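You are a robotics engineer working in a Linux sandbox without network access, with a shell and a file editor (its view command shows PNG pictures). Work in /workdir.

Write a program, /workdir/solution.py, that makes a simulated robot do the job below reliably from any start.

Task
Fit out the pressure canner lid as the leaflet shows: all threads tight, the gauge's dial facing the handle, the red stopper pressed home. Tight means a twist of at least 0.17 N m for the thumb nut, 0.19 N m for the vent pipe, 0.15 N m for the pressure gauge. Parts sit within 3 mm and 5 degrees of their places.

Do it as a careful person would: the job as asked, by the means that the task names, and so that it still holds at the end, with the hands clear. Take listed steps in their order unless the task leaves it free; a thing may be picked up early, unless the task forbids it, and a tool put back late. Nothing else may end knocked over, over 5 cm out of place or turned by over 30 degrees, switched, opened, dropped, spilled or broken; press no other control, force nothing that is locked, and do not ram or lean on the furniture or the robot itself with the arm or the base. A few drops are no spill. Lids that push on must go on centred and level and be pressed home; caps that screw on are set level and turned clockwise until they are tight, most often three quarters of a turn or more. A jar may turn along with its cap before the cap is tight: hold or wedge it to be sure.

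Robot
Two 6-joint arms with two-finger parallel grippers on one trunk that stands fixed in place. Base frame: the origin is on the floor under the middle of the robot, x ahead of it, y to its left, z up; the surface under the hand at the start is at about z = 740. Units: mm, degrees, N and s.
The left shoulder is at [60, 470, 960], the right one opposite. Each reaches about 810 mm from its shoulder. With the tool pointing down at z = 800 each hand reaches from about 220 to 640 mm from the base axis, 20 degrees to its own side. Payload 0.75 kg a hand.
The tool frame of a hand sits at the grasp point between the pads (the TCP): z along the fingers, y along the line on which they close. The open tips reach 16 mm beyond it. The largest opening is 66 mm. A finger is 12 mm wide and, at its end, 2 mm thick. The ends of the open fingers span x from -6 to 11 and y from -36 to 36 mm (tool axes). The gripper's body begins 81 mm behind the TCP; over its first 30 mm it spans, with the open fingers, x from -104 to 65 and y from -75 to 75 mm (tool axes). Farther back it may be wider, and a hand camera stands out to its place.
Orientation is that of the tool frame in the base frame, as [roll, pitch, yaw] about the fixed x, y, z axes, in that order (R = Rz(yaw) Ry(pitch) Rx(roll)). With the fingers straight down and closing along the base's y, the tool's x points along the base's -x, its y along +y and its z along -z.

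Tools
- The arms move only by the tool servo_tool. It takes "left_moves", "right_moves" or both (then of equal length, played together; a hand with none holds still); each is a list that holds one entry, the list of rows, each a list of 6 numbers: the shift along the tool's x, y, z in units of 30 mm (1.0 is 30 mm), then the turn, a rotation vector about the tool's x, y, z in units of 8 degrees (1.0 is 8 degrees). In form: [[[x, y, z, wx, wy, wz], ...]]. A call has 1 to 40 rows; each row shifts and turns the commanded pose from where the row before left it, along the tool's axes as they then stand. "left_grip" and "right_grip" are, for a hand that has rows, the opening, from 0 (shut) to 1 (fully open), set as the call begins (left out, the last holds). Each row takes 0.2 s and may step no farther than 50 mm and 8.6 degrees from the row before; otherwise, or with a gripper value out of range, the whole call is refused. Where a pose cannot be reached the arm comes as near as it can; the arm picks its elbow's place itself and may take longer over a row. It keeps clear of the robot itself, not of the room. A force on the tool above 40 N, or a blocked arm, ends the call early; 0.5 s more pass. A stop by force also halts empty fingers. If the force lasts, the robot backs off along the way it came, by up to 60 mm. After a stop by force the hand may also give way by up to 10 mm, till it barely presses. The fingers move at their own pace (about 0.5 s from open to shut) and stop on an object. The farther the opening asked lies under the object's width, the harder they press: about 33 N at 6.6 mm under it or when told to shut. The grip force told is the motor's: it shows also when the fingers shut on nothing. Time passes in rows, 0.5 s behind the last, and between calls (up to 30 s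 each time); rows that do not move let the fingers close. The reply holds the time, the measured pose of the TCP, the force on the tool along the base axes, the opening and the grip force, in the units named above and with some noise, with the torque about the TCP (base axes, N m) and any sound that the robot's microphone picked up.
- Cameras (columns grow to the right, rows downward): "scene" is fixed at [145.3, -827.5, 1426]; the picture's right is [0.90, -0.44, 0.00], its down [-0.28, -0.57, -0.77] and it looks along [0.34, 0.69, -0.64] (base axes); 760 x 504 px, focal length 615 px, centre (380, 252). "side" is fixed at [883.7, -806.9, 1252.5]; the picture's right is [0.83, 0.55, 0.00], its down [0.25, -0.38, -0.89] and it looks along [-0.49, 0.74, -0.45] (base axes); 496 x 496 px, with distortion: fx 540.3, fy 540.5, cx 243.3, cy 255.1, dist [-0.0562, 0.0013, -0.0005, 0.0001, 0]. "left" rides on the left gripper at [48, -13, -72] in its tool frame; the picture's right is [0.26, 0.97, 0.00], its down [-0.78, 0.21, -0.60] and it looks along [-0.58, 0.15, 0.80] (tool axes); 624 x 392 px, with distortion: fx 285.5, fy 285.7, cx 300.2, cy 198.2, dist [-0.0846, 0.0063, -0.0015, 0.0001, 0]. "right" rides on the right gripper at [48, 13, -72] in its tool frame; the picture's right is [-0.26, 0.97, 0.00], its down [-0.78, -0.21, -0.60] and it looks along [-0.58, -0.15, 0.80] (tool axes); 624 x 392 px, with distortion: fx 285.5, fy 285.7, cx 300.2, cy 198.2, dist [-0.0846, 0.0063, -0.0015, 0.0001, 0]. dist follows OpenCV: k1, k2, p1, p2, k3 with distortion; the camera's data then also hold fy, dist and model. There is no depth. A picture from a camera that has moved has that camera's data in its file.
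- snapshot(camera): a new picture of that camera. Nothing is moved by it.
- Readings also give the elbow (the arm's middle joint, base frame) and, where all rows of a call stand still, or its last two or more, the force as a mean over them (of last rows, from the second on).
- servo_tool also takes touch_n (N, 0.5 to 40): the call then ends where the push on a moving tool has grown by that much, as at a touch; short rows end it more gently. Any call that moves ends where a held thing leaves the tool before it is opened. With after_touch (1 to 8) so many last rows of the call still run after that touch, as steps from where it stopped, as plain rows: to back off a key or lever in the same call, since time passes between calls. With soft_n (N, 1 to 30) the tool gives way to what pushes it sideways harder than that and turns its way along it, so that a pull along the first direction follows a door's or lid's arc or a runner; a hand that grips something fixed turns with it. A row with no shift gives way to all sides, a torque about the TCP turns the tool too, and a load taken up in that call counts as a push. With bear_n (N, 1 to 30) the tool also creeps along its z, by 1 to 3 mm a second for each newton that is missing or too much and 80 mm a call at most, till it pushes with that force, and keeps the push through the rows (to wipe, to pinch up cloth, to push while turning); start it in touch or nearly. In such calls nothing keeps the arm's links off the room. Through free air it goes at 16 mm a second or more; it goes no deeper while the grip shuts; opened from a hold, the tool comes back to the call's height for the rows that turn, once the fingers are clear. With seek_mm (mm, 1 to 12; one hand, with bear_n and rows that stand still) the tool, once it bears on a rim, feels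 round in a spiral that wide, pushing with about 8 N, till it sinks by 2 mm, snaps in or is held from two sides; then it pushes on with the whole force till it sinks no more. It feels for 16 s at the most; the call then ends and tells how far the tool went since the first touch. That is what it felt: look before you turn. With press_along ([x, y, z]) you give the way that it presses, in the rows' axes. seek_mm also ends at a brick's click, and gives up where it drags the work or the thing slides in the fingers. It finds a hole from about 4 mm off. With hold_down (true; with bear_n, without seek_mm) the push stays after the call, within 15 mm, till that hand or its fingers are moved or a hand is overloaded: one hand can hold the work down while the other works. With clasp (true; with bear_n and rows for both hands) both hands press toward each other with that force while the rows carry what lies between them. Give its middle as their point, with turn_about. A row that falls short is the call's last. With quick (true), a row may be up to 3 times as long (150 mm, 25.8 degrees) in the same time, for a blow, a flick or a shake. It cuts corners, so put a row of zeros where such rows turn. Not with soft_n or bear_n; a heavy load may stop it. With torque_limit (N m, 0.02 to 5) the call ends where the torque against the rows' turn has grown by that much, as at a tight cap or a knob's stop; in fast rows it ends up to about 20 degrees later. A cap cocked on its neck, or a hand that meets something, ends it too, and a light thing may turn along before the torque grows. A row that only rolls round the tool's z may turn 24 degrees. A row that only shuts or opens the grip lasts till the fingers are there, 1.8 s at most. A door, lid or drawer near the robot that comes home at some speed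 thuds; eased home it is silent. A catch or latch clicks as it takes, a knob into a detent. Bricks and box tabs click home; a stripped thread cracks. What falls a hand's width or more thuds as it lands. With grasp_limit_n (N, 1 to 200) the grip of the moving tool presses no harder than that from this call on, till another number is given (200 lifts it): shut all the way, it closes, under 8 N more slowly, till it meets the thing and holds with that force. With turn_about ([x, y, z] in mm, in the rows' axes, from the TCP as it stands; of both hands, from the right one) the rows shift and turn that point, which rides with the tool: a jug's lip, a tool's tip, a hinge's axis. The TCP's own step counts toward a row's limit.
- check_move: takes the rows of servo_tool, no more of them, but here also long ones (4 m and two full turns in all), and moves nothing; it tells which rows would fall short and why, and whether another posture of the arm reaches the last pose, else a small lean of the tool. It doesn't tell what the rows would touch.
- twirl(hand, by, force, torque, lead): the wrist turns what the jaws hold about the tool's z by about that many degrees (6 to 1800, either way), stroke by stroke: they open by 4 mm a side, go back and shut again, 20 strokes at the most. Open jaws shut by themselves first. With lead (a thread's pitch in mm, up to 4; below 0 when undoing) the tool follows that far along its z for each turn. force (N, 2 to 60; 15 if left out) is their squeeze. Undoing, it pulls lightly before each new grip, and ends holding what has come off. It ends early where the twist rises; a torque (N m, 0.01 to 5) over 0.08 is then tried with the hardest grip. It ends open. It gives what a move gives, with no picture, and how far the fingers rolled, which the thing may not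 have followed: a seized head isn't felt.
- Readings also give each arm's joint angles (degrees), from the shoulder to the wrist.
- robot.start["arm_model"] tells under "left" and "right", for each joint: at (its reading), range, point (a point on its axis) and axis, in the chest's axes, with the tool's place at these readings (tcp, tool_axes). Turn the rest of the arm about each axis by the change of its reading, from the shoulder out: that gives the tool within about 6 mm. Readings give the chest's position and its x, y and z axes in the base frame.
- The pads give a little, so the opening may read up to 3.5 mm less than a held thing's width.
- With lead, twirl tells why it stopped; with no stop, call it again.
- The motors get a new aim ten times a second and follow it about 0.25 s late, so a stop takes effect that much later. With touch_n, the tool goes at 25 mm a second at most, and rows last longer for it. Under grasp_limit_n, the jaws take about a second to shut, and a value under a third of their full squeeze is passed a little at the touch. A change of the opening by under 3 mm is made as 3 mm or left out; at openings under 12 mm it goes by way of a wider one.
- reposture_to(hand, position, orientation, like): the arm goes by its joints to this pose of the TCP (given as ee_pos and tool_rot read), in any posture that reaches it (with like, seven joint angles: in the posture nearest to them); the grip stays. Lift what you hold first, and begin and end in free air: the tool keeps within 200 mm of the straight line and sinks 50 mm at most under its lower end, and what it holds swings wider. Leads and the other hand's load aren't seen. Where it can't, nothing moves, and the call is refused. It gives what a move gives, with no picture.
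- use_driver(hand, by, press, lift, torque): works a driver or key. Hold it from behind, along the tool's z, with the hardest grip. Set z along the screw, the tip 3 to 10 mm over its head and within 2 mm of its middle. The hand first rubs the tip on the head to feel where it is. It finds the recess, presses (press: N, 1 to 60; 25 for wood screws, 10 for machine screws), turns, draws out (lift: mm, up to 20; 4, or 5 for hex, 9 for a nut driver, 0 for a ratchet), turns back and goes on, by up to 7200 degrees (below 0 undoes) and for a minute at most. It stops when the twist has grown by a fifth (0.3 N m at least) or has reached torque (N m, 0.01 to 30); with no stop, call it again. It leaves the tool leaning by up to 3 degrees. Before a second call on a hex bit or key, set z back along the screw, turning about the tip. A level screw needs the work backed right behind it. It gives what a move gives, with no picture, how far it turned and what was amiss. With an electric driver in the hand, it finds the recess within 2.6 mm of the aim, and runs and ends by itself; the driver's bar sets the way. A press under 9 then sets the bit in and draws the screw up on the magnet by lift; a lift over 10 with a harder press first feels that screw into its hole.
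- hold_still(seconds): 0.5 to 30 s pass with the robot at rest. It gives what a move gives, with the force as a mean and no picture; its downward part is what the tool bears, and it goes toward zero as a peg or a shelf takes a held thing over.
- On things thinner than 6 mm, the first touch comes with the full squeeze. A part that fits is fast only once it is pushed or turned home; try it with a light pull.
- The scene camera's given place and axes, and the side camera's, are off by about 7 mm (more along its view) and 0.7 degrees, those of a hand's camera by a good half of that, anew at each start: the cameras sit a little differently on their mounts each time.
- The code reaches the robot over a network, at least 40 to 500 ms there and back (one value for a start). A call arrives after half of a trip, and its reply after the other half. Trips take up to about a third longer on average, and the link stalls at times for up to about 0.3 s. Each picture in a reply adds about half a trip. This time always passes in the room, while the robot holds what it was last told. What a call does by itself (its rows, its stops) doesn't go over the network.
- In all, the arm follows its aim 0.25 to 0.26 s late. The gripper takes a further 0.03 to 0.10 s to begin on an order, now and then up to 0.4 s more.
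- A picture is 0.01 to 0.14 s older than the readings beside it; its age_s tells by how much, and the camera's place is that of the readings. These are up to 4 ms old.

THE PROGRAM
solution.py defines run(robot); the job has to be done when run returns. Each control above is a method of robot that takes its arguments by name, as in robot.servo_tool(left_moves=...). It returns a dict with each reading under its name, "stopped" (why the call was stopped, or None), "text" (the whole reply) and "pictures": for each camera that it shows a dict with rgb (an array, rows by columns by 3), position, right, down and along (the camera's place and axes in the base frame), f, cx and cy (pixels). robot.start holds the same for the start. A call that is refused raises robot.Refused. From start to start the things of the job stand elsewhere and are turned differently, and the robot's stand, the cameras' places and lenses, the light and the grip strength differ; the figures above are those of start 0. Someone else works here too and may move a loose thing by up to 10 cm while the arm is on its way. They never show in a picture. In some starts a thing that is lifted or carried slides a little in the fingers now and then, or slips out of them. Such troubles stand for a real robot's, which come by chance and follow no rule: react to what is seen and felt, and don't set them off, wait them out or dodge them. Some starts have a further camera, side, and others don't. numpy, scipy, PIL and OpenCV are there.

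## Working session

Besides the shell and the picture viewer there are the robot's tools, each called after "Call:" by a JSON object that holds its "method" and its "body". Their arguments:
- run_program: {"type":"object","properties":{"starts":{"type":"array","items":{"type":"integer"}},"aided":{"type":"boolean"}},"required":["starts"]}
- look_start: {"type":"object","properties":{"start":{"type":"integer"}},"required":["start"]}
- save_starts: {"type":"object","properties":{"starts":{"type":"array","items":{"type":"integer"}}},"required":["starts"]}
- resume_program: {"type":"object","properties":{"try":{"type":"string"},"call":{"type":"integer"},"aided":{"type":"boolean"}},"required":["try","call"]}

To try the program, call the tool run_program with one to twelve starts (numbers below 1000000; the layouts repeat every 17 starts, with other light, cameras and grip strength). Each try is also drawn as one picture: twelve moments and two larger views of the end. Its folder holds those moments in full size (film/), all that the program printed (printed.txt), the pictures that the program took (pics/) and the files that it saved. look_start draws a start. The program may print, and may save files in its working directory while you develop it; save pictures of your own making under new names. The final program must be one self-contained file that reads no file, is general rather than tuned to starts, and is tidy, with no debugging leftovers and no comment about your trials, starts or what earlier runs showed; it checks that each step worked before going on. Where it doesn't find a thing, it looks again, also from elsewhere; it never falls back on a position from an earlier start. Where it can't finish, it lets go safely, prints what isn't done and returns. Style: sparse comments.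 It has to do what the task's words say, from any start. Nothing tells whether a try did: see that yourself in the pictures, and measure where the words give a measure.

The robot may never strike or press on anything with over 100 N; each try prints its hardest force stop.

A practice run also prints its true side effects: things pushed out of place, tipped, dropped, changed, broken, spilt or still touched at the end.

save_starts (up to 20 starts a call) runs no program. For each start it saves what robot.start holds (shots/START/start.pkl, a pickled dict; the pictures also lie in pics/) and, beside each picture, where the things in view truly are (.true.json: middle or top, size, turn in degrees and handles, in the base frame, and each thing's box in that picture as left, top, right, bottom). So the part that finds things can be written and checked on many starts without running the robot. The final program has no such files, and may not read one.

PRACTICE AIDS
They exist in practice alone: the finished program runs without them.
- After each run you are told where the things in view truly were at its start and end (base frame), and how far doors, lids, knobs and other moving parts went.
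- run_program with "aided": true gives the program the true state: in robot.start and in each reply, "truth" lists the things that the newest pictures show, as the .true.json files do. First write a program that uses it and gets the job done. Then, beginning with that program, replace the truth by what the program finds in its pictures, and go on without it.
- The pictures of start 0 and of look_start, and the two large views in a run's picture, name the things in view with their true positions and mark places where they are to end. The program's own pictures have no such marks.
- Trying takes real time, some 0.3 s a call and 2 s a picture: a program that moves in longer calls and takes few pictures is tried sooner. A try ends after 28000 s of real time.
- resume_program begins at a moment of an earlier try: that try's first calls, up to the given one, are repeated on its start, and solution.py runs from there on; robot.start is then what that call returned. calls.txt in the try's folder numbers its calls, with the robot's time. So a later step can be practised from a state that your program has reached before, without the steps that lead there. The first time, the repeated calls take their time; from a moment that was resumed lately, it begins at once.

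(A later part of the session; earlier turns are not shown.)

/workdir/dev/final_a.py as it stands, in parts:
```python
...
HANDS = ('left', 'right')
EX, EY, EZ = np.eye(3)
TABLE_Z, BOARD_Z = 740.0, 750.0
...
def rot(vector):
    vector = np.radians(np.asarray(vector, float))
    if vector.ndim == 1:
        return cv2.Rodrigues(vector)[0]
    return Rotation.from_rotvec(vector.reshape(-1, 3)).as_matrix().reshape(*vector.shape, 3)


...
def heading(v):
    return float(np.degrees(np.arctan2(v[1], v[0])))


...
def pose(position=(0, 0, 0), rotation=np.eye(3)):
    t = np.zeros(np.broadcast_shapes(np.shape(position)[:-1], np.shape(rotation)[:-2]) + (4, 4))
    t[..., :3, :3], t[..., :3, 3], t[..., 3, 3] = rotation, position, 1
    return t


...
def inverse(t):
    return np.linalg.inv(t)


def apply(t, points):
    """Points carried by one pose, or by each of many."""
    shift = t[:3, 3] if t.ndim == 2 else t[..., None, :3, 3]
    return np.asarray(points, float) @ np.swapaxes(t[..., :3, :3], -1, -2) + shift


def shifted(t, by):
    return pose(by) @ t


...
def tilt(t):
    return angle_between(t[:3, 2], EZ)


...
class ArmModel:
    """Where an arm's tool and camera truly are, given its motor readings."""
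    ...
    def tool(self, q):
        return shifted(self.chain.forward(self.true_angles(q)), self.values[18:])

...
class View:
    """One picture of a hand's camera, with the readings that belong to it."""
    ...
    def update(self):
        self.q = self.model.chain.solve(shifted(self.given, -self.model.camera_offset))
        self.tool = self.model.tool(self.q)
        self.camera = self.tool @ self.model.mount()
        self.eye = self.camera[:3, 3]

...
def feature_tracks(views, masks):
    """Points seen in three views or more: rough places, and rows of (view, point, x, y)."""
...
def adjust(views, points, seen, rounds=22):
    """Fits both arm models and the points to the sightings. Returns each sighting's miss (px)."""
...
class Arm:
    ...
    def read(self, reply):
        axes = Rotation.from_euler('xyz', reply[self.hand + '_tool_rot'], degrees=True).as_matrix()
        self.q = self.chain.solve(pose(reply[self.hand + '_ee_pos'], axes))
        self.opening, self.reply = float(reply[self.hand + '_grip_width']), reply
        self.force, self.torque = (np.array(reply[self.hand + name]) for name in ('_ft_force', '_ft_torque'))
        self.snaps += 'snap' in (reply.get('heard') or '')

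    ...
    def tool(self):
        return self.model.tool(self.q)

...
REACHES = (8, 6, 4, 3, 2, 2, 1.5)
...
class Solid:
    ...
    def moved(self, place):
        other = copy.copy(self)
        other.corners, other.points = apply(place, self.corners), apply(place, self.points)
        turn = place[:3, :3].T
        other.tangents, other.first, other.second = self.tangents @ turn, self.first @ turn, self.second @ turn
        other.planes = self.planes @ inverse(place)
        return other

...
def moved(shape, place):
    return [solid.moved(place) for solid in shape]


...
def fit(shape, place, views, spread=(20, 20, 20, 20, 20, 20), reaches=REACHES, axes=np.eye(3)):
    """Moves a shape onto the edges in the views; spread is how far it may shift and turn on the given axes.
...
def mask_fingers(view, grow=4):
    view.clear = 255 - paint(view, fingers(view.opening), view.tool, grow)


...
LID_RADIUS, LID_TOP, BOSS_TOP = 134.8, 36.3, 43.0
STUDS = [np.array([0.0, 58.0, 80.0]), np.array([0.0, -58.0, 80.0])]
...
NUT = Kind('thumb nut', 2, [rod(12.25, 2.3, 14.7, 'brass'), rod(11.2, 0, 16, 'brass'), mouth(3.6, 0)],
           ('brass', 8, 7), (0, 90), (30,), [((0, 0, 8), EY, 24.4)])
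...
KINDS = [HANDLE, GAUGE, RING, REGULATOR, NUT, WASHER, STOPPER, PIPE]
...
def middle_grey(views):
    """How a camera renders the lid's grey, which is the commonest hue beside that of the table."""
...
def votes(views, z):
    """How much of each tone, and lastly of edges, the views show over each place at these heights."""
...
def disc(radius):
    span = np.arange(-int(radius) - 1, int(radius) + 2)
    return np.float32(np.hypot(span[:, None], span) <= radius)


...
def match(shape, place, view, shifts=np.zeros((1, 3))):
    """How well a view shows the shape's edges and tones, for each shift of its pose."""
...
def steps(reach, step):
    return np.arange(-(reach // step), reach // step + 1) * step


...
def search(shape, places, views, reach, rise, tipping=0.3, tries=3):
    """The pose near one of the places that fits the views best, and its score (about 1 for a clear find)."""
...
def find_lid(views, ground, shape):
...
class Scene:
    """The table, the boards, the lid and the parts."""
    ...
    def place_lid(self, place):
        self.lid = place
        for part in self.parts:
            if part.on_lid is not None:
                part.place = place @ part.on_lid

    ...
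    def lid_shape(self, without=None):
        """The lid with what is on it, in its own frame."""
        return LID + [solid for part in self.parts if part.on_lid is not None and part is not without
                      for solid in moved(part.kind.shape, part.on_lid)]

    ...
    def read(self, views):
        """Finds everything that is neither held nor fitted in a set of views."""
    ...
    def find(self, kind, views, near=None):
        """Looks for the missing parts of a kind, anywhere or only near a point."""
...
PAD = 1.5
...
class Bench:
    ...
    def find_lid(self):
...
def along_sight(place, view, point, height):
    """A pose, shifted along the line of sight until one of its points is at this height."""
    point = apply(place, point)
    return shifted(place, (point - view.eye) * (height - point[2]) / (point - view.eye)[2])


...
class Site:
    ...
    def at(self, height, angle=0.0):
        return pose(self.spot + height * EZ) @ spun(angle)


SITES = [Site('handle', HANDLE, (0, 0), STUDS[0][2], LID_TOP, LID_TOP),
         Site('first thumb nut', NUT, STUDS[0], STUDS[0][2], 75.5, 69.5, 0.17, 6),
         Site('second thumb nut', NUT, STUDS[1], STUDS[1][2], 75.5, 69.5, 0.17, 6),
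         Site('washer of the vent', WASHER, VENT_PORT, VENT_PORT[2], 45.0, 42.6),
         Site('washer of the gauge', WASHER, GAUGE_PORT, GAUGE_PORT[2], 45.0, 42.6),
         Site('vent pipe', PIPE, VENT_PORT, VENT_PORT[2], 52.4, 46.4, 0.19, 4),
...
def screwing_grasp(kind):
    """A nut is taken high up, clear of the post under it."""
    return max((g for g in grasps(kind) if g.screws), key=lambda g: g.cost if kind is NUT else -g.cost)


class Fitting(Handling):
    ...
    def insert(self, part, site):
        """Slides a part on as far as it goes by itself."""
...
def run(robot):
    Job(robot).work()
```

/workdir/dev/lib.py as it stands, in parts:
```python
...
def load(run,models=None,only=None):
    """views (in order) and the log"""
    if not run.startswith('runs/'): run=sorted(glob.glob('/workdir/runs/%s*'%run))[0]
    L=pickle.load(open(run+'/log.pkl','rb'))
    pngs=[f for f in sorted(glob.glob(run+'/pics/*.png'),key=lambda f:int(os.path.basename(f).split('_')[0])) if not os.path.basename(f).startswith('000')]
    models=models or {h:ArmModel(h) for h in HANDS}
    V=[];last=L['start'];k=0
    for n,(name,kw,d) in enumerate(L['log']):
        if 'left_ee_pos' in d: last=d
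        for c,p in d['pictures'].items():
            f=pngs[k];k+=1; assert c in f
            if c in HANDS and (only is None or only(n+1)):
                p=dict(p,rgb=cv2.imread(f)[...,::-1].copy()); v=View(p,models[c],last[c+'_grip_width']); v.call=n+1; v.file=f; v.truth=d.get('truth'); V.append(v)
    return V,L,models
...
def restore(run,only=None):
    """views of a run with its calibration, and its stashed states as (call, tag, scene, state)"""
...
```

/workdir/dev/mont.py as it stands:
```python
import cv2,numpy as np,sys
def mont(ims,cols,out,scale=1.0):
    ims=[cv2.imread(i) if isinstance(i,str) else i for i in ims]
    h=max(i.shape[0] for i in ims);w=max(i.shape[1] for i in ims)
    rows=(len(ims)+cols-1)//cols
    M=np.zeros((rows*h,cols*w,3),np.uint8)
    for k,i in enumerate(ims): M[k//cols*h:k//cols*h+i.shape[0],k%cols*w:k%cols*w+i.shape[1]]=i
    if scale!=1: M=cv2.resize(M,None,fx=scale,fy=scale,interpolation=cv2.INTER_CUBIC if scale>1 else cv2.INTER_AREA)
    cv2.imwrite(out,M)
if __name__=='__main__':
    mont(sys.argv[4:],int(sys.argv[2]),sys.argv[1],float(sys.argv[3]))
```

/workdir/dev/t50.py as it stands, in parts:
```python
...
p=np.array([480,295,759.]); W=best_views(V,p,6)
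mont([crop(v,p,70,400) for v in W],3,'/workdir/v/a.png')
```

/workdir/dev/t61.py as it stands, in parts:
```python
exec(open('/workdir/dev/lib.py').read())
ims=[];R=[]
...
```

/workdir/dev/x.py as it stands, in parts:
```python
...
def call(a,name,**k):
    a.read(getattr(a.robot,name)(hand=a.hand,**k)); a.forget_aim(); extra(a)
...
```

Call:
{"method": "run_program", "body": {"starts": [1700,1701,1702,1703,1704,1705,1706,1707], "aided": false}}

```text
start 1700: the program ran to its end; ended at 1499 s after 882 calls; force stops 0; side effects: none; picture: runs/035_start1700/film.png
truly, at the start (base frame, mm): canner lid middle [506.0, -105.0, 780.0], turned -87.0 degrees; bridge handle middle [603.0, 233.0, 767.0], turned -69.0 degrees; sealing washer middle [475.0, 210.0, 759.0], turned -90.0 degrees; sealing washer middle [475.0, 150.0, 759.0], turned -90.0 degrees; pressure regulator middle [484.0, -402.0, 773.0], turned 86.0 degrees; weight ring middle [378.0, -349.0, 755.0], turned 147.0 degrees; weight ring middle [595.0, -336.0, 755.0], turned -7.0 degrees; thumb nut middle [507.0, 78.0, 758.0], turned -60.0 degrees; thumb nut middle [433.0, 33.0, 748.0], turned -170.0 degrees; vent pipe middle [319.0, 294.0, 749.0], turned -63.0 degrees; pressure gauge middle [392.0, -464.0, 761.0], turned -67.0 degrees; safety stopper middle [534.0, 247.0, 759.0], turned -128.0 degrees; canner parts board middle [505.0, 180.0, 751.0], turned -90.0 degrees; canner parts board middle [505.0, -380.0, 749.0], turned -90.0 degrees
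truly, at the end (base frame, mm): canner lid middle [477.0, -106.0, 780.0], turned -92.0 degrees; bridge handle middle [477.0, -106.0, 793.0], turned -92.0 degrees; sealing washer middle [475.0, 210.0, 759.0], turned -90.0 degrees; sealing washer middle [475.0, 150.0, 759.0], turned -90.0 degrees; pressure regulator middle [484.0, -402.0, 773.0], turned 86.0 degrees; weight ring middle [378.0, -349.0, 755.0], turned 147.0 degrees; weight ring middle [595.0, -336.0, 755.0], turned -7.0 degrees; thumb nut middle [475.0, -164.0, 818.0], turned 68.0 degrees; thumb nut middle [475.0, -88.0, 818.0], turned 100.0 degrees; vent pipe middle [319.0, 294.0, 749.0], turned -63.0 degrees; pressure gauge middle [392.0, -464.0, 761.0], turned -67.0 degrees; safety stopper middle [534.0, 247.0, 759.0], turned -128.0 degrees; canner parts board middle [505.0, -380.0, 749.0], turned -90.0 degrees
Setback: the first thumb nut is beside its place
Setback: the first thumb nut is not seen on its thread
Setback: the first thumb nut is not in its place
Setback: no grasp gets the thumb nut to its place
Setback: no grasp gets the thumb nut to its place
Setback: no grasp gets the thumb nut to its place
Setback: no grasp gets the thumb nut to its place
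Setback: no grasp gets the thumb nut to its place
Setback: no grasp gets the thumb nut to its place
Setback: no grasp gets the thumb nut to its place
Not done: the first thumb nut is not fitted
Not done: the washer of the vent is not fitted
Not done: the washer of the gauge is not fitted
Not done: the vent pipe is not fitted
Not done: the gauge is not fitted
Not done: the stopper is not fitted
Not done: the regulator is not fitted
Not done: the first weight ring is not fitted
Not done: the second weight ring is not fitted

start 1701: the program ran to its end; ended at 2191 s after 1252 calls; force stops 0; side effects: none; picture: runs/035_start1701/film.png
truly, at the start (base frame, mm): canner lid middle [399.0, -92.0, 780.0], turned -92.0 degrees; bridge handle middle [532.0, 213.0, 763.0], turned 51.0 degrees; sealing washer middle [375.0, 210.0, 759.0], turned -90.0 degrees; sealing washer middle [375.0, 150.0, 759.0], turned -90.0 degrees; pressure regulator middle [410.0, -452.0, 773.0], turned -167.0 degrees; weight ring middle [320.0, -344.0, 755.0], turned -40.0 degrees; weight ring middle [423.0, -337.0, 755.0], turned -77.0 degrees; thumb nut middle [368.0, 299.0, 754.0], turned -31.0 degrees; thumb nut middle [283.0, 187.0, 758.0], turned -144.0 degrees; vent pipe middle [278.0, 266.0, 759.0], turned 99.0 degrees; pressure gauge middle [490.0, -378.0, 761.0], turned 42.0 degrees; safety stopper middle [280.0, 95.0, 759.0], turned 110.0 degrees; canner parts board middle [405.0, 180.0, 751.0], turned -90.0 degrees; canner parts board middle [383.0, -376.0, 749.0], turned -94.0 degrees
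truly, at the end (base frame, mm): canner lid middle [367.0, -89.0, 780.0], turned -92.0 degrees; bridge handle middle [367.0, -89.0, 793.0], turned -92.0 degrees; sealing washer middle [296.0, -57.0, 784.0], turned -123.0 degrees; sealing washer middle [443.0, -91.0, 784.0], turned 118.0 degrees; pressure regulator middle [297.0, -57.0, 827.0], turned -170.0 degrees; weight ring middle [297.0, -56.0, 824.0], turned -120.0 degrees; weight ring middle [297.0, -56.0, 814.0], turned -158.0 degrees; thumb nut middle [369.0, -31.0, 818.0], turned 20.0 degrees; thumb nut middle [365.0, -147.0, 818.0], turned -46.0 degrees; vent pipe middle [296.0, -57.0, 808.0], turned 108.0 degrees; pressure gauge middle [443.0, -92.0, 823.0], turned -91.0 degrees; safety stopper middle [300.0, -137.0, 787.0], turned -42.0 degrees; canner parts board middle [383.0, -376.0, 749.0], turned -94.0 degrees; canner parts board middle [405.0, 180.0, 751.0], turned -90.0 degrees

start 1702: the program ran to its end; ended at 1995 s after 1337 calls; force stops 0; side effects: none; picture: runs/035_start1702/film.png
truly, at the start (base frame, mm): canner lid middle [450.0, -7.0, 780.0], turned -90.0 degrees; bridge handle middle [562.0, 345.0, 767.0], turned -120.0 degrees; sealing washer middle [425.0, 310.0, 759.0], turned -90.0 degrees; sealing washer middle [425.0, 250.0, 759.0], turned -90.0 degrees; pressure regulator middle [433.0, -389.0, 773.0], turned -94.0 degrees; weight ring middle [308.0, -299.0, 755.0], turned 176.0 degrees; weight ring middle [497.0, -291.0, 755.0], turned 12.0 degrees; thumb nut middle [294.0, 193.0, 753.0], turned 161.0 degrees; thumb nut middle [346.0, 401.0, 753.0], turned -68.0 degrees; vent pipe middle [490.0, 231.0, 759.0], turned 25.0 degrees; pressure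 gauge middle [345.0, -231.0, 761.0], turned 60.0 degrees; safety stopper middle [415.0, 176.0, 759.0], turned -97.0 degrees; canner parts board middle [455.0, 280.0, 751.0], turned -90.0 degrees; canner parts board middle [455.0, -280.0, 749.0], turned -90.0 degrees; canner lid leaflet middle [723.0, 26.0, 873.0], turned -89.0 degrees
truly, at the end (base frame, mm): canner lid middle [419.0, 1.0, 780.0], turned -90.0 degrees; bridge handle middle [419.0, 1.0, 793.0], turned -89.0 degrees; sealing washer middle [348.0, 31.0, 784.0], turned -77.0 degrees; sealing washer middle [495.0, 2.0, 784.0], turned 121.0 degrees; pressure regulator middle [347.0, 31.0, 827.0], turned 164.0 degrees; weight ring middle [347.0, 31.0, 824.0], turned -18.0 degrees; weight ring middle [348.0, 31.0, 814.0], turned -80.0 degrees; thumb nut middle [419.0, -57.0, 818.0], turned 112.0 degrees; thumb nut middle [420.0, 59.0, 818.0], turned 71.0 degrees; vent pipe middle [347.0, 31.0, 808.0], turned 116.0 degrees; pressure gauge middle [495.0, 1.0, 823.0], turned -90.0 degrees; safety stopper middle [353.0, -49.0, 787.0], turned 114.0 degrees; canner parts board middle [455.0, 280.0, 751.0], turned -90.0 degrees; canner parts board middle [454.0, -279.0, 749.0], turned -90.0 degrees

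start 1703: the program ran to its end; ended at 2323 s after 1347 calls; force stops 0; side effects: none; picture: runs/035_start1703/film.png
truly, at the start (base frame, mm): canner lid middle [516.0, -2.0, 780.0], turned -86.0 degrees; bridge handle middle [679.0, 291.0, 763.0], turned 24.0 degrees; sealing washer middle [475.0, 310.0, 759.0], turned -90.0 degrees; sealing washer middle [475.0, 250.0, 759.0], turned -90.0 degrees; pressure regulator middle [563.0, -233.0, 773.0], turned -133.0 degrees; weight ring middle [409.0, -313.0, 755.0], turned -6.0 degrees; weight ring middle [479.0, -366.0, 755.0], turned 175.0 degrees; thumb nut middle [421.0, 193.0, 758.0], turned 143.0 degrees; thumb nut middle [360.0, 252.0, 758.0], turned -14.0 degrees; vent pipe middle [417.0, 378.0, 759.0], turned -16.0 degrees; pressure gauge middle [544.0, -387.0, 761.0], turned 169.0 degrees; safety stopper middle [518.0, 263.0, 759.0], turned -130.0 degrees; canner parts board middle [505.0, 280.0, 751.0], turned -90.0 degrees; canner parts board middle [505.0, -280.0, 749.0], turned -90.0 degrees
truly, at the end (base frame, mm): canner lid middle [484.0, -3.0, 780.0], turned -87.0 degrees; bridge handle middle [484.0, -3.0, 793.0], turned -87.0 degrees; sealing washer middle [411.0, 23.0, 784.0], turned 121.0 degrees; sealing washer middle [560.0, 2.0, 784.0], turned 76.0 degrees; pressure regulator middle [411.0, 23.0, 827.0], turned -113.0 degrees; weight ring middle [412.0, 23.0, 814.0], turned -106.0 degrees; weight ring middle [412.0, 23.0, 824.0], turned 135.0 degrees; thumb nut middle [488.0, -61.0, 818.0], turned -36.0 degrees; thumb nut middle [481.0, 55.0, 818.0], turned 92.0 degrees; vent pipe middle [411.0, 23.0, 808.0], turned -179.0 degrees; pressure gauge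 middle [560.0, 2.0, 823.0], turned -86.0 degrees; safety stopper middle [421.0, -57.0, 787.0], turned 74.0 degrees; canner parts board middle [505.0, 280.0, 751.0], turned -90.0 degrees; canner parts board middle [505.0, -280.0, 749.0], turned -90.0 degrees

start 1704: the program ran to its end; ended at 1796 s after 1124 calls; force stops 0; side effects: none; picture: runs/035_start1704/film.png
truly, at the start (base frame, mm): canner lid middle [449.0, 50.0, 780.0], turned -86.0 degrees; bridge handle middle [530.0, 371.0, 767.0], turned 168.0 degrees; sealing washer middle [423.0, 365.0, 759.0], turned -89.0 degrees; sealing washer middle [424.0, 305.0, 759.0], turned -89.0 degrees; pressure regulator middle [588.0, -210.0, 773.0], turned 165.0 degrees; weight ring middle [428.0, -333.0, 755.0], turned 11.0 degrees; weight ring middle [330.0, -238.0, 755.0], turned 32.0 degrees; thumb nut middle [457.0, 247.0, 758.0], turned 145.0 degrees; thumb nut middle [306.0, 367.0, 758.0], turned 85.0 degrees; vent pipe middle [366.0, 488.0, 749.0], turned 49.0 degrees; pressure gauge middle [507.0, -226.0, 761.0], turned -52.0 degrees; safety stopper middle [370.0, 228.0, 759.0], turned -140.0 degrees; canner parts board middle [454.0, 336.0, 751.0], turned -89.0 degrees; canner parts board middle [436.0, -232.0, 749.0], turned -95.0 degrees; canner lid leaflet middle [727.0, 5.0, 873.0], turned -89.0 degrees
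truly, at the end (base frame, mm): canner lid middle [415.0, 48.0, 780.0], turned -90.0 degrees; bridge handle middle [414.0, 48.0, 793.0], turned 90.0 degrees; sealing washer middle [343.0, 78.0, 784.0], turned 118.0 degrees; sealing washer middle [490.0, 49.0, 784.0], turned 121.0 degrees; pressure regulator middle [343.0, 79.0, 827.0], turned -120.0 degrees; weight ring middle [344.0, 80.0, 814.0], turned -6.0 degrees; weight ring middle [344.0, 80.0, 824.0], turned 150.0 degrees; thumb nut middle [415.0, 106.0, 818.0], turned -14.0 degrees; thumb nut middle [415.0, -10.0, 818.0], turned 154.0 degrees; vent pipe middle [343.0, 78.0, 808.0], turned -79.0 degrees; pressure gauge middle [491.0, 48.0, 823.0], turned -89.0 degrees; safety stopper middle [349.0, -2.0, 787.0], turned 175.0 degrees; canner parts board middle [454.0, 336.0, 751.0], turned -89.0 degrees; canner parts board middle [436.0, -232.0, 749.0], turned -95.0 degrees

start 1705: the program ran to its end; ended at 2575 s after 1583 calls; force stops 0; side effects: none; picture: runs/035_start1705/film.png
truly, at the start (base frame, mm): canner lid middle [458.0, -47.0, 780.0], turned -172.0 degrees; bridge handle middle [642.0, 274.0, 757.0], turned -109.0 degrees; sealing washer middle [404.0, 285.0, 759.0], turned -83.0 degrees; sealing washer middle [412.0, 226.0, 759.0], turned -83.0 degrees; pressure regulator middle [312.0, -295.0, 773.0], turned -163.0 degrees; weight ring middle [453.0, -402.0, 755.0], turned 133.0 degrees; weight ring middle [393.0, -289.0, 755.0], turned 1.0 degrees; thumb nut middle [465.0, 345.0, 758.0], turned 120.0 degrees; thumb nut middle [299.0, 208.0, 758.0], turned -113.0 degrees; vent pipe middle [296.0, 330.0, 759.0], turned 99.0 degrees; pressure gauge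 middle [330.0, -385.0, 761.0], turned 173.0 degrees; safety stopper middle [330.0, 165.0, 759.0], turned -23.0 degrees; canner parts board middle [438.0, 259.0, 751.0], turned -83.0 degrees; canner parts board middle [451.0, -336.0, 749.0], turned -93.0 degrees; canner lid leaflet middle [730.0, -87.0, 873.0], turned -91.0 degrees
truly, at the end (base frame, mm): canner lid middle [427.0, -43.0, 780.0], turned -171.0 degrees; bridge handle middle [427.0, -42.0, 793.0], turned -171.0 degrees; sealing washer middle [446.0, 32.0, 784.0], turned 119.0 degrees; pressure regulator middle [445.0, 32.0, 827.0], turned 42.0 degrees; weight ring middle [445.0, 31.0, 814.0], turned -96.0 degrees; weight ring middle [444.0, 32.0, 824.0], turned -155.0 degrees; thumb nut middle [484.0, -34.0, 818.0], turned -10.0 degrees; thumb nut middle [370.0, -52.0, 818.0], turned -21.0 degrees; vent pipe middle [445.0, 33.0, 808.0], turned 132.0 degrees; pressure gauge middle [439.0, -118.0, 823.0], turned -172.0 degrees; safety stopper middle [367.0, 14.0, 787.0], turned 76.0 degrees; canner parts board middle [451.0, -336.0, 749.0], turned -93.0 degrees; canner parts board middle [438.0, 259.0, 751.0], turned -83.0 degrees
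Setback: the gauge does not face the handle

start 1706: the program ran to its end; ended at 2357 s after 1338 calls; force stops 0; side effects: none; picture: runs/035_start1706/film.png
truly, at the start (base frame, mm): canner lid middle [495.0, -6.0, 780.0], turned -87.0 degrees; bridge handle middle [665.0, 315.0, 763.0], turned -99.0 degrees; sealing washer middle [474.0, 321.0, 759.0], turned -88.0 degrees; sealing washer middle [476.0, 261.0, 759.0], turned -88.0 degrees; pressure regulator middle [487.0, -231.0, 773.0], turned 47.0 degrees; weight ring middle [559.0, -351.0, 755.0], turned -58.0 degrees; weight ring middle [413.0, -370.0, 755.0], turned -69.0 degrees; thumb nut middle [341.0, 364.0, 753.0], turned -48.0 degrees; thumb nut middle [458.0, 408.0, 754.0], turned -37.0 degrees; vent pipe middle [527.0, 366.0, 759.0], turned 19.0 degrees; pressure gauge middle [631.0, -321.0, 761.0], turned -24.0 degrees; safety stopper middle [365.0, 252.0, 759.0], turned -60.0 degrees; canner parts board middle [505.0, 292.0, 751.0], turned -88.0 degrees; canner parts board middle [505.0, -280.0, 749.0], turned -90.0 degrees
truly, at the end (base frame, mm): canner lid middle [462.0, -7.0, 780.0], turned -87.0 degrees; bridge handle middle [462.0, -8.0, 793.0], turned -87.0 degrees; sealing washer middle [389.0, 19.0, 784.0], turned -133.0 degrees; sealing washer middle [537.0, -3.0, 784.0], turned 125.0 degrees; pressure regulator middle [388.0, 18.0, 827.0], turned -29.0 degrees; weight ring middle [387.0, 18.0, 824.0], turned 21.0 degrees; weight ring middle [389.0, 18.0, 814.0], turned -166.0 degrees; thumb nut middle [459.0, 51.0, 818.0], turned 48.0 degrees; thumb nut middle [465.0, -65.0, 818.0], turned -9.0 degrees; vent pipe middle [388.0, 19.0, 808.0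], turned -56.0 degrees; pressure gauge middle [538.0, -3.0, 823.0], turned -87.0 degrees; safety stopper middle [399.0, -61.0, 787.0], turned 60.0 degrees; canner parts board middle [506.0, 289.0, 751.0], turned -88.0 degrees; canner parts board middle [505.0, -280.0, 749.0], turned -90.0 degrees

start 1707: the program ran to its end; ended at 1951 s after 1141 calls; force stops 1, the hardest at 40 N; side effects: none; picture: runs/035_start1707/film.png
truly, at the start (base frame, mm): canner lid middle [406.0, 19.0, 780.0], turned -90.0 degrees; bridge handle middle [550.0, 289.0, 763.0], turned 38.0 degrees; sealing washer middle [375.0, 310.0, 759.0], turned -90.0 degrees; sealing washer middle [375.0, 250.0, 759.0], turned -90.0 degrees; pressure regulator middle [281.0, -238.0, 773.0], turned 161.0 degrees; weight ring middle [399.0, -377.0, 755.0], turned 94.0 degrees; weight ring middle [328.0, -378.0, 755.0], turned 89.0 degrees; thumb nut middle [310.0, 368.0, 758.0], turned 61.0 degrees; thumb nut middle [265.0, 349.0, 758.0], turned 159.0 degrees; vent pipe middle [445.0, 373.0, 759.0], turned 67.0 degrees; pressure gauge middle [512.0, -240.0, 761.0], turned 114.0 degrees; safety stopper middle [332.0, 404.0, 751.0], turned -178.0 degrees; canner parts board middle [405.0, 280.0, 751.0], turned -90.0 degrees; canner parts board middle [403.0, -277.0, 749.0], turned -94.0 degrees; canner lid leaflet middle [684.0, -34.0, 873.0], turned -88.0 degrees
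truly, at the end (base frame, mm): canner lid middle [373.0, 21.0, 780.0], turned -83.0 degrees; bridge handle middle [373.0, 21.0, 793.0], turned 97.0 degrees; sealing washer middle [448.0, 30.0, 784.0], turned 7.0 degrees; sealing washer middle [298.0, 42.0, 784.0], turned 52.0 degrees; pressure regulator middle [299.0, 42.0, 827.0], turned -92.0 degrees; weight ring middle [298.0, 42.0, 814.0], turned 66.0 degrees; weight ring middle [299.0, 43.0, 824.0], turned -116.0 degrees; thumb nut middle [366.0, 78.0, 818.0], turned 156.0 degrees; thumb nut middle [380.0, -37.0, 818.0], turned -122.0 degrees; vent pipe middle [298.0, 42.0, 808.0], turned 145.0 degrees; pressure gauge middle [449.0, 30.0, 823.0], turned -84.0 degrees; safety stopper middle [314.0, -37.0, 787.0], turned 13.0 degrees; canner parts board middle [405.0, 280.0, 751.0], turned -90.0 degrees; canner parts board middle [403.0, -277.0, 749.0], turned -94.0 degrees; blue t-shirt middle [585.0, -566.0, 768.0], its own corners (two of the hem, then the upper outer ends) [[522.0, -548.0, 742.0], [551.0, -635.0, 742.0], [581.0, -662.0, 741.0], [541.0, -484.0, 741.0]], the middle of its top edge [685.0, -587.0, 742.0], 20% lying open
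Setback: stopped in row 1 (right hand): the force on the tool passed its limit at 40 N (the readings are from after the stop); the commanded pose is now the measured one
```

```bash
cd /workdir && ls runs/035_start1700 runs/035_start1700/film; ls runs/035_start1700/pics | grep png | tr '\n' ' ' | cut -c1-1500; echo; head -5 runs/035_start1700/calls.txt | cut -c1-300; wc -l runs/035_start1700/calls.txt; cat runs/035_start1700/printed.txt | head -5
```

```text
runs/035_start1700:
calls.txt
film
film.png
pics
printed.txt
solution.py

runs/035_start1700/film:
00_0s.png
01_41s.png
02_67s.png
03_137s.png
04_238s.png
05_372s.png
06_466s.png
07_641s.png
08_889s.png
09_1169s.png
10_1299s.png
11_1499s.png
000_left.png 000_right.png 000_scene.png 000_side.png 008_left.png 012_left.png 015_left.png 019_left.png 022_left.png 026_left.png 029_left.png 033_left.png 036_left.png 040_left.png 043_left.png 047_left.png 053_right.png 057_right.png 060_right.png 064_right.png 067_right.png 071_right.png 074_right.png 078_right.png 081_right.png 085_right.png 088_right.png 092_right.png 099_left.png 102_left.png 106_left.png 111_left.png 113_left.png 118_left.png 153_left.png 162_right.png 165_right.png 169_right.png 172_right.png 175_right.png 189_right.png 193_right.png 198_left.png 201_left.png 205_left.png 209_left.png 211_left.png 215_left.png 222_left.png 225_left.png 231_right.png 239_right.png 241_right.png 246_right.png 258_right.png 271_right.png 288_right.png 305_right.png 323_right.png 340_right.png 358_right.png 375_right.png 396_right.png 399_right.png 402_right.png 417_right.png 421_right.png 424_right.png 427_right.png 432_left.png 438_left.png 440_left.png 444_left.png 448_right.png 452_right.png 454_right.png 460_right.png 467_right.png 479_right.png 487_right.png 500_right.png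 513_right.png 522_right.png 525_right.png 529_right.png 532_right.png 535_right.png 538_right.png 541_right.png 544_right.png 547_right.png 551_right.png 562_left.png 565_left.png 568_left.png 571_left.png 574_left.png 577_left.png 580_left.png 584_left.png 587_left.png 590_left.png 593_left.png 596_left.png 601_right.png 604_right.png 607_right.png 610_right.png 613_right.png 616_right.png 619_r

1 0.8 s reposture_to
2 1.7 s reposture_to
3 4.6 s servo_tool
4 5.4 s reposture_to
5 8.7 s servo_tool
882 runs/035_start1700/calls.txt
Setback: the first thumb nut is beside its place
Setback: the first thumb nut is not seen on its thread
Setback: the first thumb nut is not in its place
Setback: no grasp gets the thumb nut to its place
Setback: no grasp gets the thumb nut to its place
```

View /workdir/runs/035_start1700/film.png

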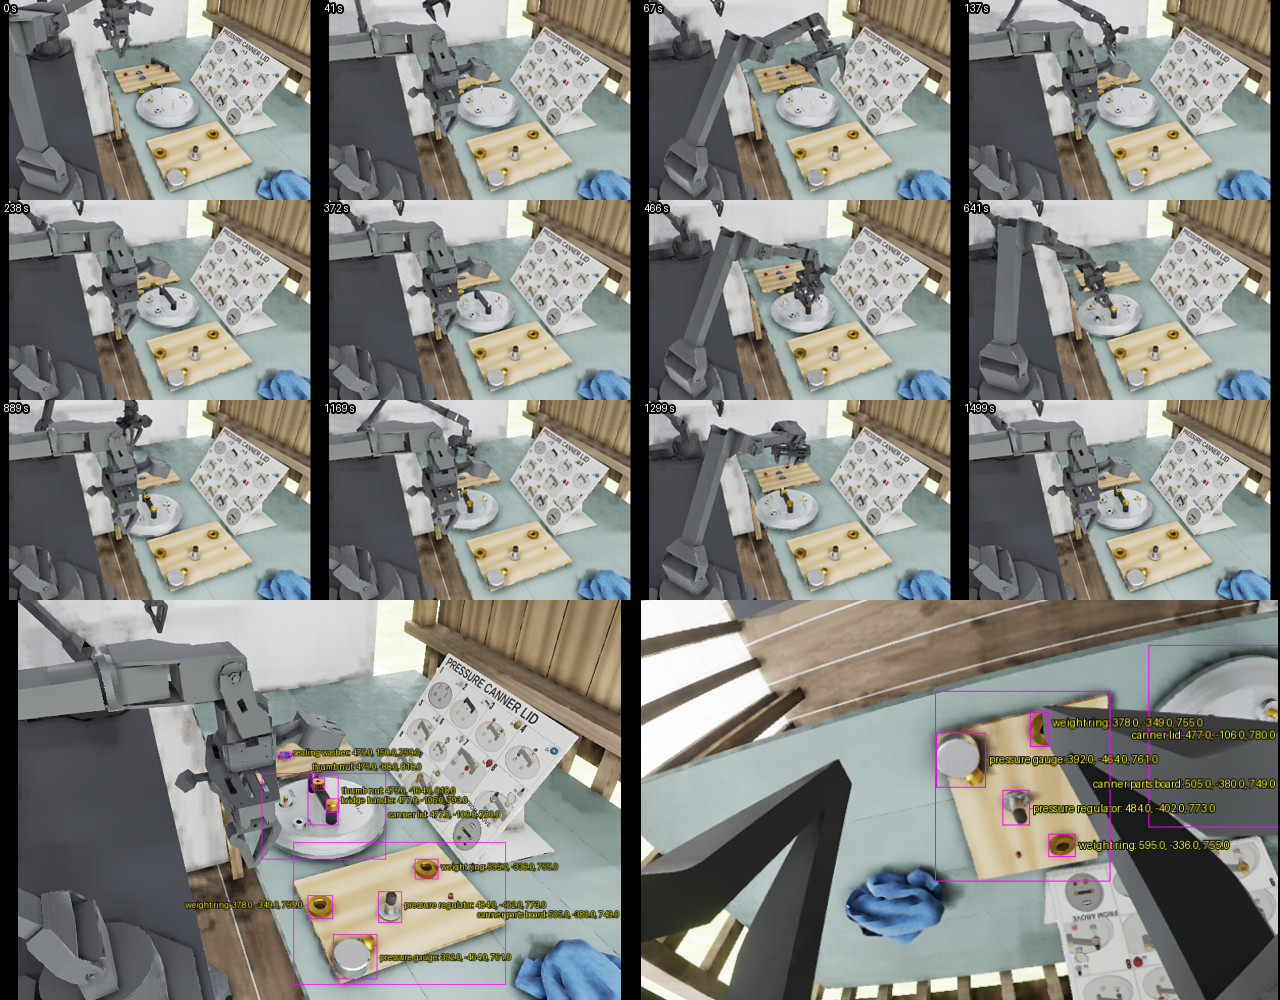

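```bash
cd /workdir && cat > dev/pics.py <<'EOF'
# pics.py run cols width call...   raw pictures of a run without a log
import sys,glob,cv2,numpy as np
sys.path.insert(0,'/workdir/dev')
from mont import mont
d='/workdir/runs/'+sys.argv[1].replace('_','_start'); w=int(sys.argv[3]); ims=[]
for n in sys.argv[4:]:
    c=n.endswith('c'); n=n.rstrip('c')
    f=glob.glob(d+'/pics/%03d_*.png'%int(n))[0]; im=cv2.imread(f)[::-1,::-1]
    if c: im=im[90:330,(190 if 'left' in f else 150):][:,:300]
    im=cv2.resize(im,(w,int(w*392/624) if not c else int(w*.8)),interpolation=cv2.INTER_CUBIC if c else cv2.INTER_AREA); cv2.putText(im,f.split('/')[-1][:-4],(3,14),0,0.5,(0,0,255),1,cv2.LINE_AA); ims.append(im)
mont(ims,int(sys.argv[2]),'/workdir/v/a.png')
EOF
python3 dev/pics.py 035_1700 4 320 427c 432c 438c 440c 444c 448c 452c 454c 460c 467c 479c 487c 500c 513c 522c 525c
```

```text
(no output)
```

View /workdir/v/a.png

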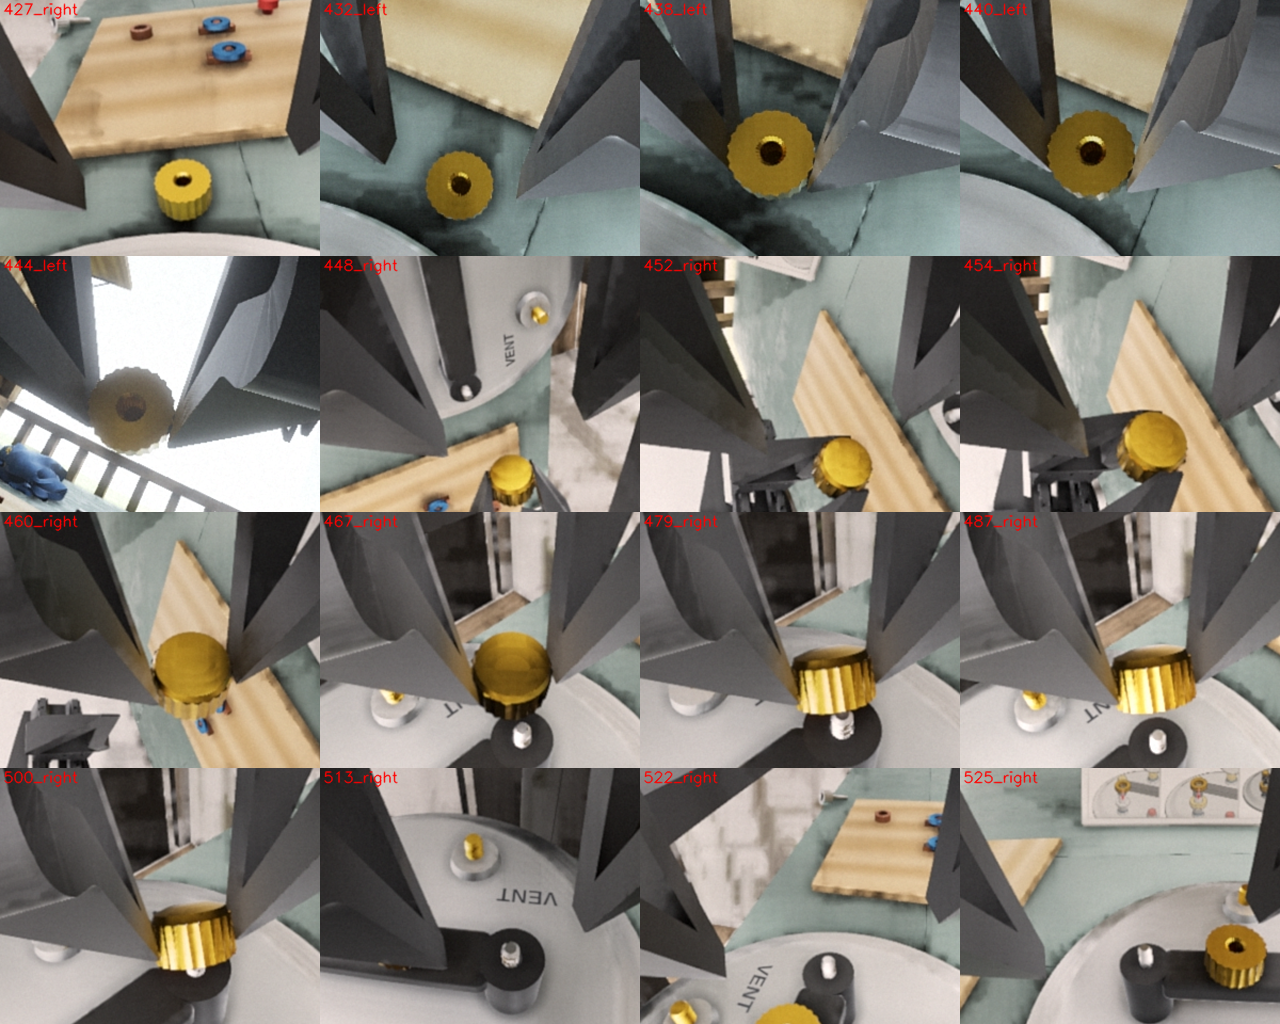

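Call:
{"method": "save_starts", "body": {"starts": [1700]}}

```text
shots/1700: start.pkl, pics/000_scene.true.json, pics/000_right.true.json, pics/000_left.true.json, pics/000_side.true.json
```

```bash
cd /workdir && cat runs/035_start1700/pics/479_right.json | cut -c1-700; echo; ls runs/035_start1700/pics | grep png | awk -F_ '$1>520' | tr '\n' ' ' | sed 's/.png//g; s/_left/L/g; s/_right/R/g' | cut -c1-900
```

```text
{"position": [455.3, -98.9, 899.7], "right": [-0.6398, -0.7678, 0.0326], "down": [-0.5243, 0.4672, 0.7119], "along": [-0.5618, 0.4384, -0.7016], "f": 285.5, "cx": 300.2, "cy": 198.2, "fy": 285.7, "dist": [-0.0846, 0.0063, -0.0015, 0.0001, 0], "model": "radial", "age_s": 0.091}

522R 525R 529R 532R 535R 538R 541R 544R 547R 551R 562L 565L 568L 571L 574L 577L 580L 584L 587L 590L 593L 596L 601R 604R 607R 610R 613R 616R 619R 623R 626R 629R 632R 635R 640L 644L 647L 650L 653L 656L 659L 662L 667R 670R 674R 677R 680R 693R 696R 701L 705L 714L 717L 726L 729L 738L 742L 751L 754L 763L 766L 769L 772L 775L 778L 782L 785L 788L 791L 794L 797L 800L 803L 806L 809L 812L 815L 820R 823R 826R 829R 832R 836R 839R 842R 845R 848R 851R 854R 859L 862L 866L 869L 872L 875L 878L 881L 890L 893L 902L 905L 911R 928L 933R 
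```

```bash
cd /workdir && cat > dev/raw.py <<'EOF'
exec(open('/workdir/dev/lib.py').read())
def raw(run):
    """views of an unlogged run by call, calibrated afresh, and the scene of its survey"""
    d='/workdir/runs/'+run.replace('_','_start'); st=pickle.load(open('/workdir/shots/%s/start.pkl'%run.split('_')[1],'rb')); mod={h:ArmModel(h) for h in HANDS}; V={}
    for h in HANDS: mod[h].camera_offset=View(st['pictures'][h],mod[h],66).given[:3,3]-st[h+'_ee_pos']
    for f in glob.glob(d+'/pics/*.png'):
        n,c=os.path.basename(f)[:-4].split('_')
        if int(n) and c in HANDS: V[int(n)]=View(dict(json.load(open(f[:-4]+'.json')),rgb=cv2.imread(f)[...,::-1].copy()),mod[c],66.); mask_fingers(V[int(n)],5)
    S=[V[k] for k in sorted(V)[:24]]; cache='/workdir/dev/data/raw_%s.pkl'%run
    if not os.path.exists(cache):
        adjust(S,*feature_tracks(S,[cv2.erode(v.clear,np.uint8(disc(7)))>0 for v in S]))
        for h in HANDS: mod[h].grey=middle_grey([v for v in S if v.model is mod[h]])
        sc=Scene(); sc.read(S); pickle.dump(([(mod[h].values,mod[h].grey) for h in HANDS],sc.lid,sc.ground,sc.floor,sc.table,[p.place for p in sc.parts]),open(cache,'wb'))
    sc=Scene(); c,sc.lid,sc.ground,sc.floor,sc.table,pl=pickle.load(open(cache,'rb'))
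    for p,q in zip(sc.parts,pl): p.place=q
    for h,(a,b) in zip(HANDS,c): mod[h].values,mod[h].grey=a,b
    for v in V.values(): v.update()
    return V,sc,st,mod
EOF
cat > dev/t62.py <<'EOF'
exec(open('/workdir/dev/raw.py').read())
V,sc,st,mod=raw('035_1700')
def note(*a): print(*[np.round(x,2) if not isinstance(x,str) else x for x in a])
h=sc.parts[0]; nuts=[p for p in sc.parts if p.kind is NUT]
h.on_lid=SITES[0].at(LID_TOP); nuts[0].on_lid=SITES[2].at(69.5); nuts[1].place=None
S=[V[k] for k in sorted(V) if 562<=k<=635]
sc.place_lid(find_lid(S,votes(S,BOARD_Z-2),sc.lid_shape())); print(sc.lid[:3,3],heading(sc.lid[:3,0]))
near=[V[k] for k in (535,538,541,544,547,551)]
sc.find(NUT,near,apply(sc.lid,STUDS[0])); print('near',nuts[1].place is not None and apply(inverse(sc.lid),nuts[1].middle))
nuts[1].place=None; sc.find(NUT,S); print('all',nuts[1].place is not None and apply(inverse(sc.lid),nuts[1].middle))
p,s=search(NUT.shape,[sc.lid@pose([-2,18,LID_TOP+32])@NUT.flip],near,6,4,3); print(s,apply(inverse(sc.lid)@p,NUT.middle),tilt(p))
EOF
time python3 dev/t62.py; python3 dev/pics.py 035_1700 4 320 640 644 667 670 693 696 714 717 726 729 738 742
```

```text
find lid 0.67
[ 417.17 -128.11  738.58] -0.8845198580071193
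near False
found thumb nut 0.89 [403.49 219.62 747.35] 165.6
all [-19.05 347.47   8.73]
1.0047141 [-1.97 18.92 79.63] 175.94101563179558
real	0m53.393s
user	1m2.127s
sys	0m1.203s
```

View /workdir/v/a.png

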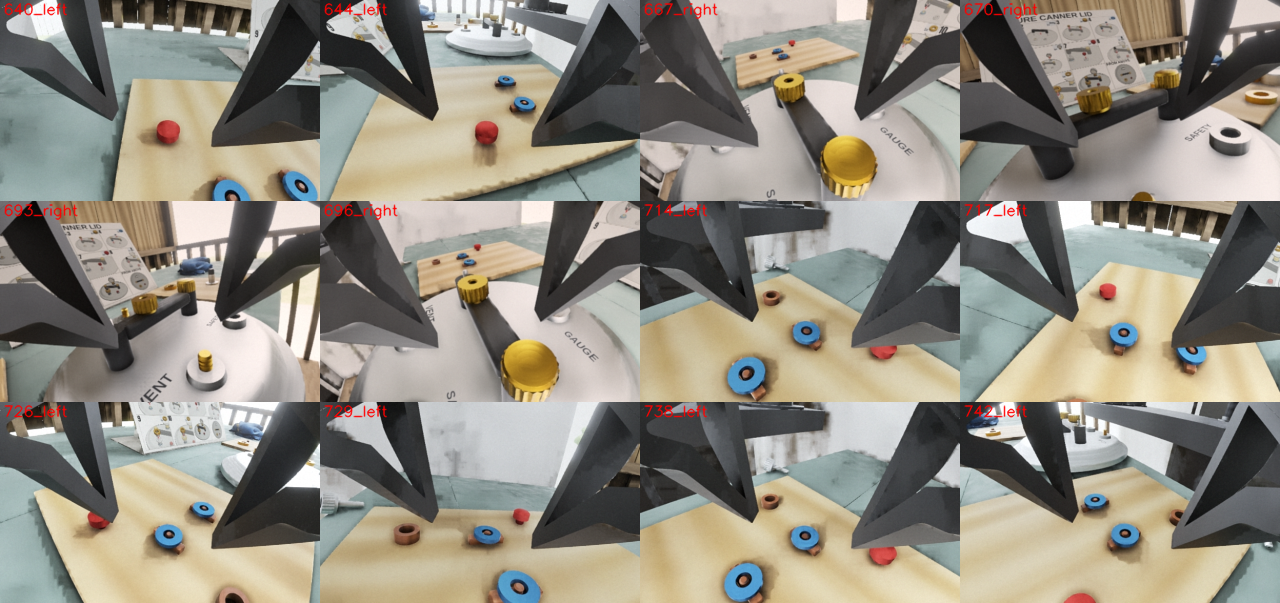

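```bash
cd /workdir && cat > dev/t63.py <<'EOF'
exec(open('/workdir/dev/raw.py').read())
import re
cv2.setNumThreads(1)
SW=(0,-8,8,-16,16,-26,26,-37,37,-48,48,-60,60)
def scores(view,kind,in_hand):
    pad,down=view.tool@pose([PAD,0,11]),-view.tool[2,:3]; axes=pad[:3,:3]@rot(heading(down[::-2])*EY)
    on_pad,shifts=inverse(pad)@view.tool@in_hand,np.outer(steps(9,1),axes[:,2]); shape=moved(kind.shape,on_pad); o=[]
    for s in SW:
        start=pad@pose(rotation=rot([0,s,0])); start=shifted(start,shifts[match(shape,start,view,shifts).argmax()])
        place,share,_=fit(shape,start,[view],(0.15,0.6,2,1.5,0.7,1.5),REACHES[2:],axes); o.append(share/2+match(shape,place,view)[0])
    return np.array(o)
if sys.argv[1]=='raw':
    V,sc,st,mod=raw('035_1700'); ih=inverse(screwing_grasp(NUT).tool)
    for n in (460,467,479,487,500):
        v=V[n]; v.opening=23.5; mask_fingers(v,5); v.layers=None
        if n==460: p,s=search(NUT.shape,[v.tool@ih],[v],2,2,2); p=along_sight(p,v,NUT.middle,apply(v.tool@ih,NUT.middle)[2]); ih=inverse(v.tool)@p; print(s,apply(ih,NUT.middle))
        print(n,scores(v,NUT,ih))
else:
    R={}
    for run in sys.argv[1:]:
        H=[(int(m[1]),m[2],float(m[3])) for m in re.finditer(r'#(\d+) \d+s hold (.*?)  [-0-9].* ([0-9.]+)\n',open('runs/%s/notes.txt'%run.replace('_','_start')).read())]
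        calls={h[0] for h in H}; V,L,mod,_=restore(run,lambda n:n in calls); V={v.call:v for v in V}
        for n,name,op in H:
            kind=[k for k in KINDS if k.name==name][0]; v=V[n]; k=[x for x in L['kept'] if x[0]==n][0]
            s=scores(v,kind,inverse(v.tool)@k[2]); R.setdefault(name,[]).append((s[0],s[1:7].max()-s[0],s[7:].max()-s[0])); v.layers=None
    for k,r in R.items(): r=np.array(r); print('%-12s n %d base min %.2f med %.2f | small max %.2f | large top'%(k,len(r),r[:,0].min(),np.median(r[:,0]),r[:,1].max()),np.sort(r[:,2])[-3:])
EOF
python3 dev/t63.py raw; (python3 dev/t63.py 034_31 034_33 034_45 034_36 028_17 028_30 > /tmp/o1 & python3 dev/t63.py 034_38 034_42 034_44 034_46 028_22 028_18 > /tmp/o2; wait); cat /tmp/o1 /tmp/o2
```

```text
1.1695622 [ 1.98  0.76 16.44]
460 [1.19 0.79 1.01 0.8  0.58 0.64 0.53 0.71 0.38 0.61 0.27 0.36 0.19]
467 [1.15 1.12 0.97 0.81 0.59 0.84 0.43 0.74 0.44 0.77 0.37 0.93 0.38]
479 [0.57 0.52 0.68 0.45 0.57 0.55 0.43 0.56 0.64 0.5  0.62 0.53 0.57]
487 [0.6  0.51 0.64 0.44 0.44 0.54 0.45 0.53 0.67 0.55 0.53 0.51 0.59]
500 [0.55 0.55 0.64 0.52 0.49 0.58 0.56 0.53 0.55 0.55 0.6  0.5  0.61]
handle       n 19 base min 0.89 med 1.15 | small max -0.13 | large top [-0.49 -0.45 -0.4 ]
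thumb nut    n 42 base min 0.65 med 1.26 | small max 0.15 | large top [-0.12 -0.11 -0.09]
washer       n 36 base min 1.28 med 1.64 | small max 0.13 | large top [-0.02 -0.02  0.11]
vent pipe    n 25 base min 0.70 med 0.99 | small max -0.15 | large top [-0.27 -0.25 -0.24]
gauge        n 26 base min 0.60 med 1.08 | small max -0.01 | large top [-0.37 -0.35 -0.21]
stopper      n 22 base min 0.78 med 1.07 | small max 0.06 | large top [0.22 0.25 0.29]
regulator    n 18 base min 0.66 med 0.97 | small max -0.12 | large top [-0.49 -0.47 -0.24]
weight ring  n 36 base min 0.90 med 1.41 | small max 0.10 | large top [-0.33 -0.32 -0.19]
handle       n 19 base min 0.62 med 1.19 | small max -0.11 | large top [-0.33 -0.17 -0.16]
thumb nut    n 41 base min 0.68 med 1.31 | small max 0.07 | large top [-0.17 -0.15 -0.08]
washer       n 37 base min 1.22 med 1.61 | small max 0.05 | large top [-0.19 -0.19 -0.15]
vent pipe    n 24 base min 0.68 med 0.99 | small max -0.12 | large top [-0.24 -0.22 -0.1 ]
gauge        n 24 base min 0.93 med 1.19 | small max -0.20 | large top [-0.67 -0.64 -0.55]
stopper      n 18 base min 0.87 med 1.10 | small max 0.02 | large top [0.17 0.2  0.26]
regulator    n 18 base min 0.78 med 1.01 | small max -0.19 | large top [-0.52 -0.51 -0.5 ]
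weight ring  n 36 base min 0.81 med 1.37 | small max 0.05 | large top [-0.29 -0.25 -0.22]
```

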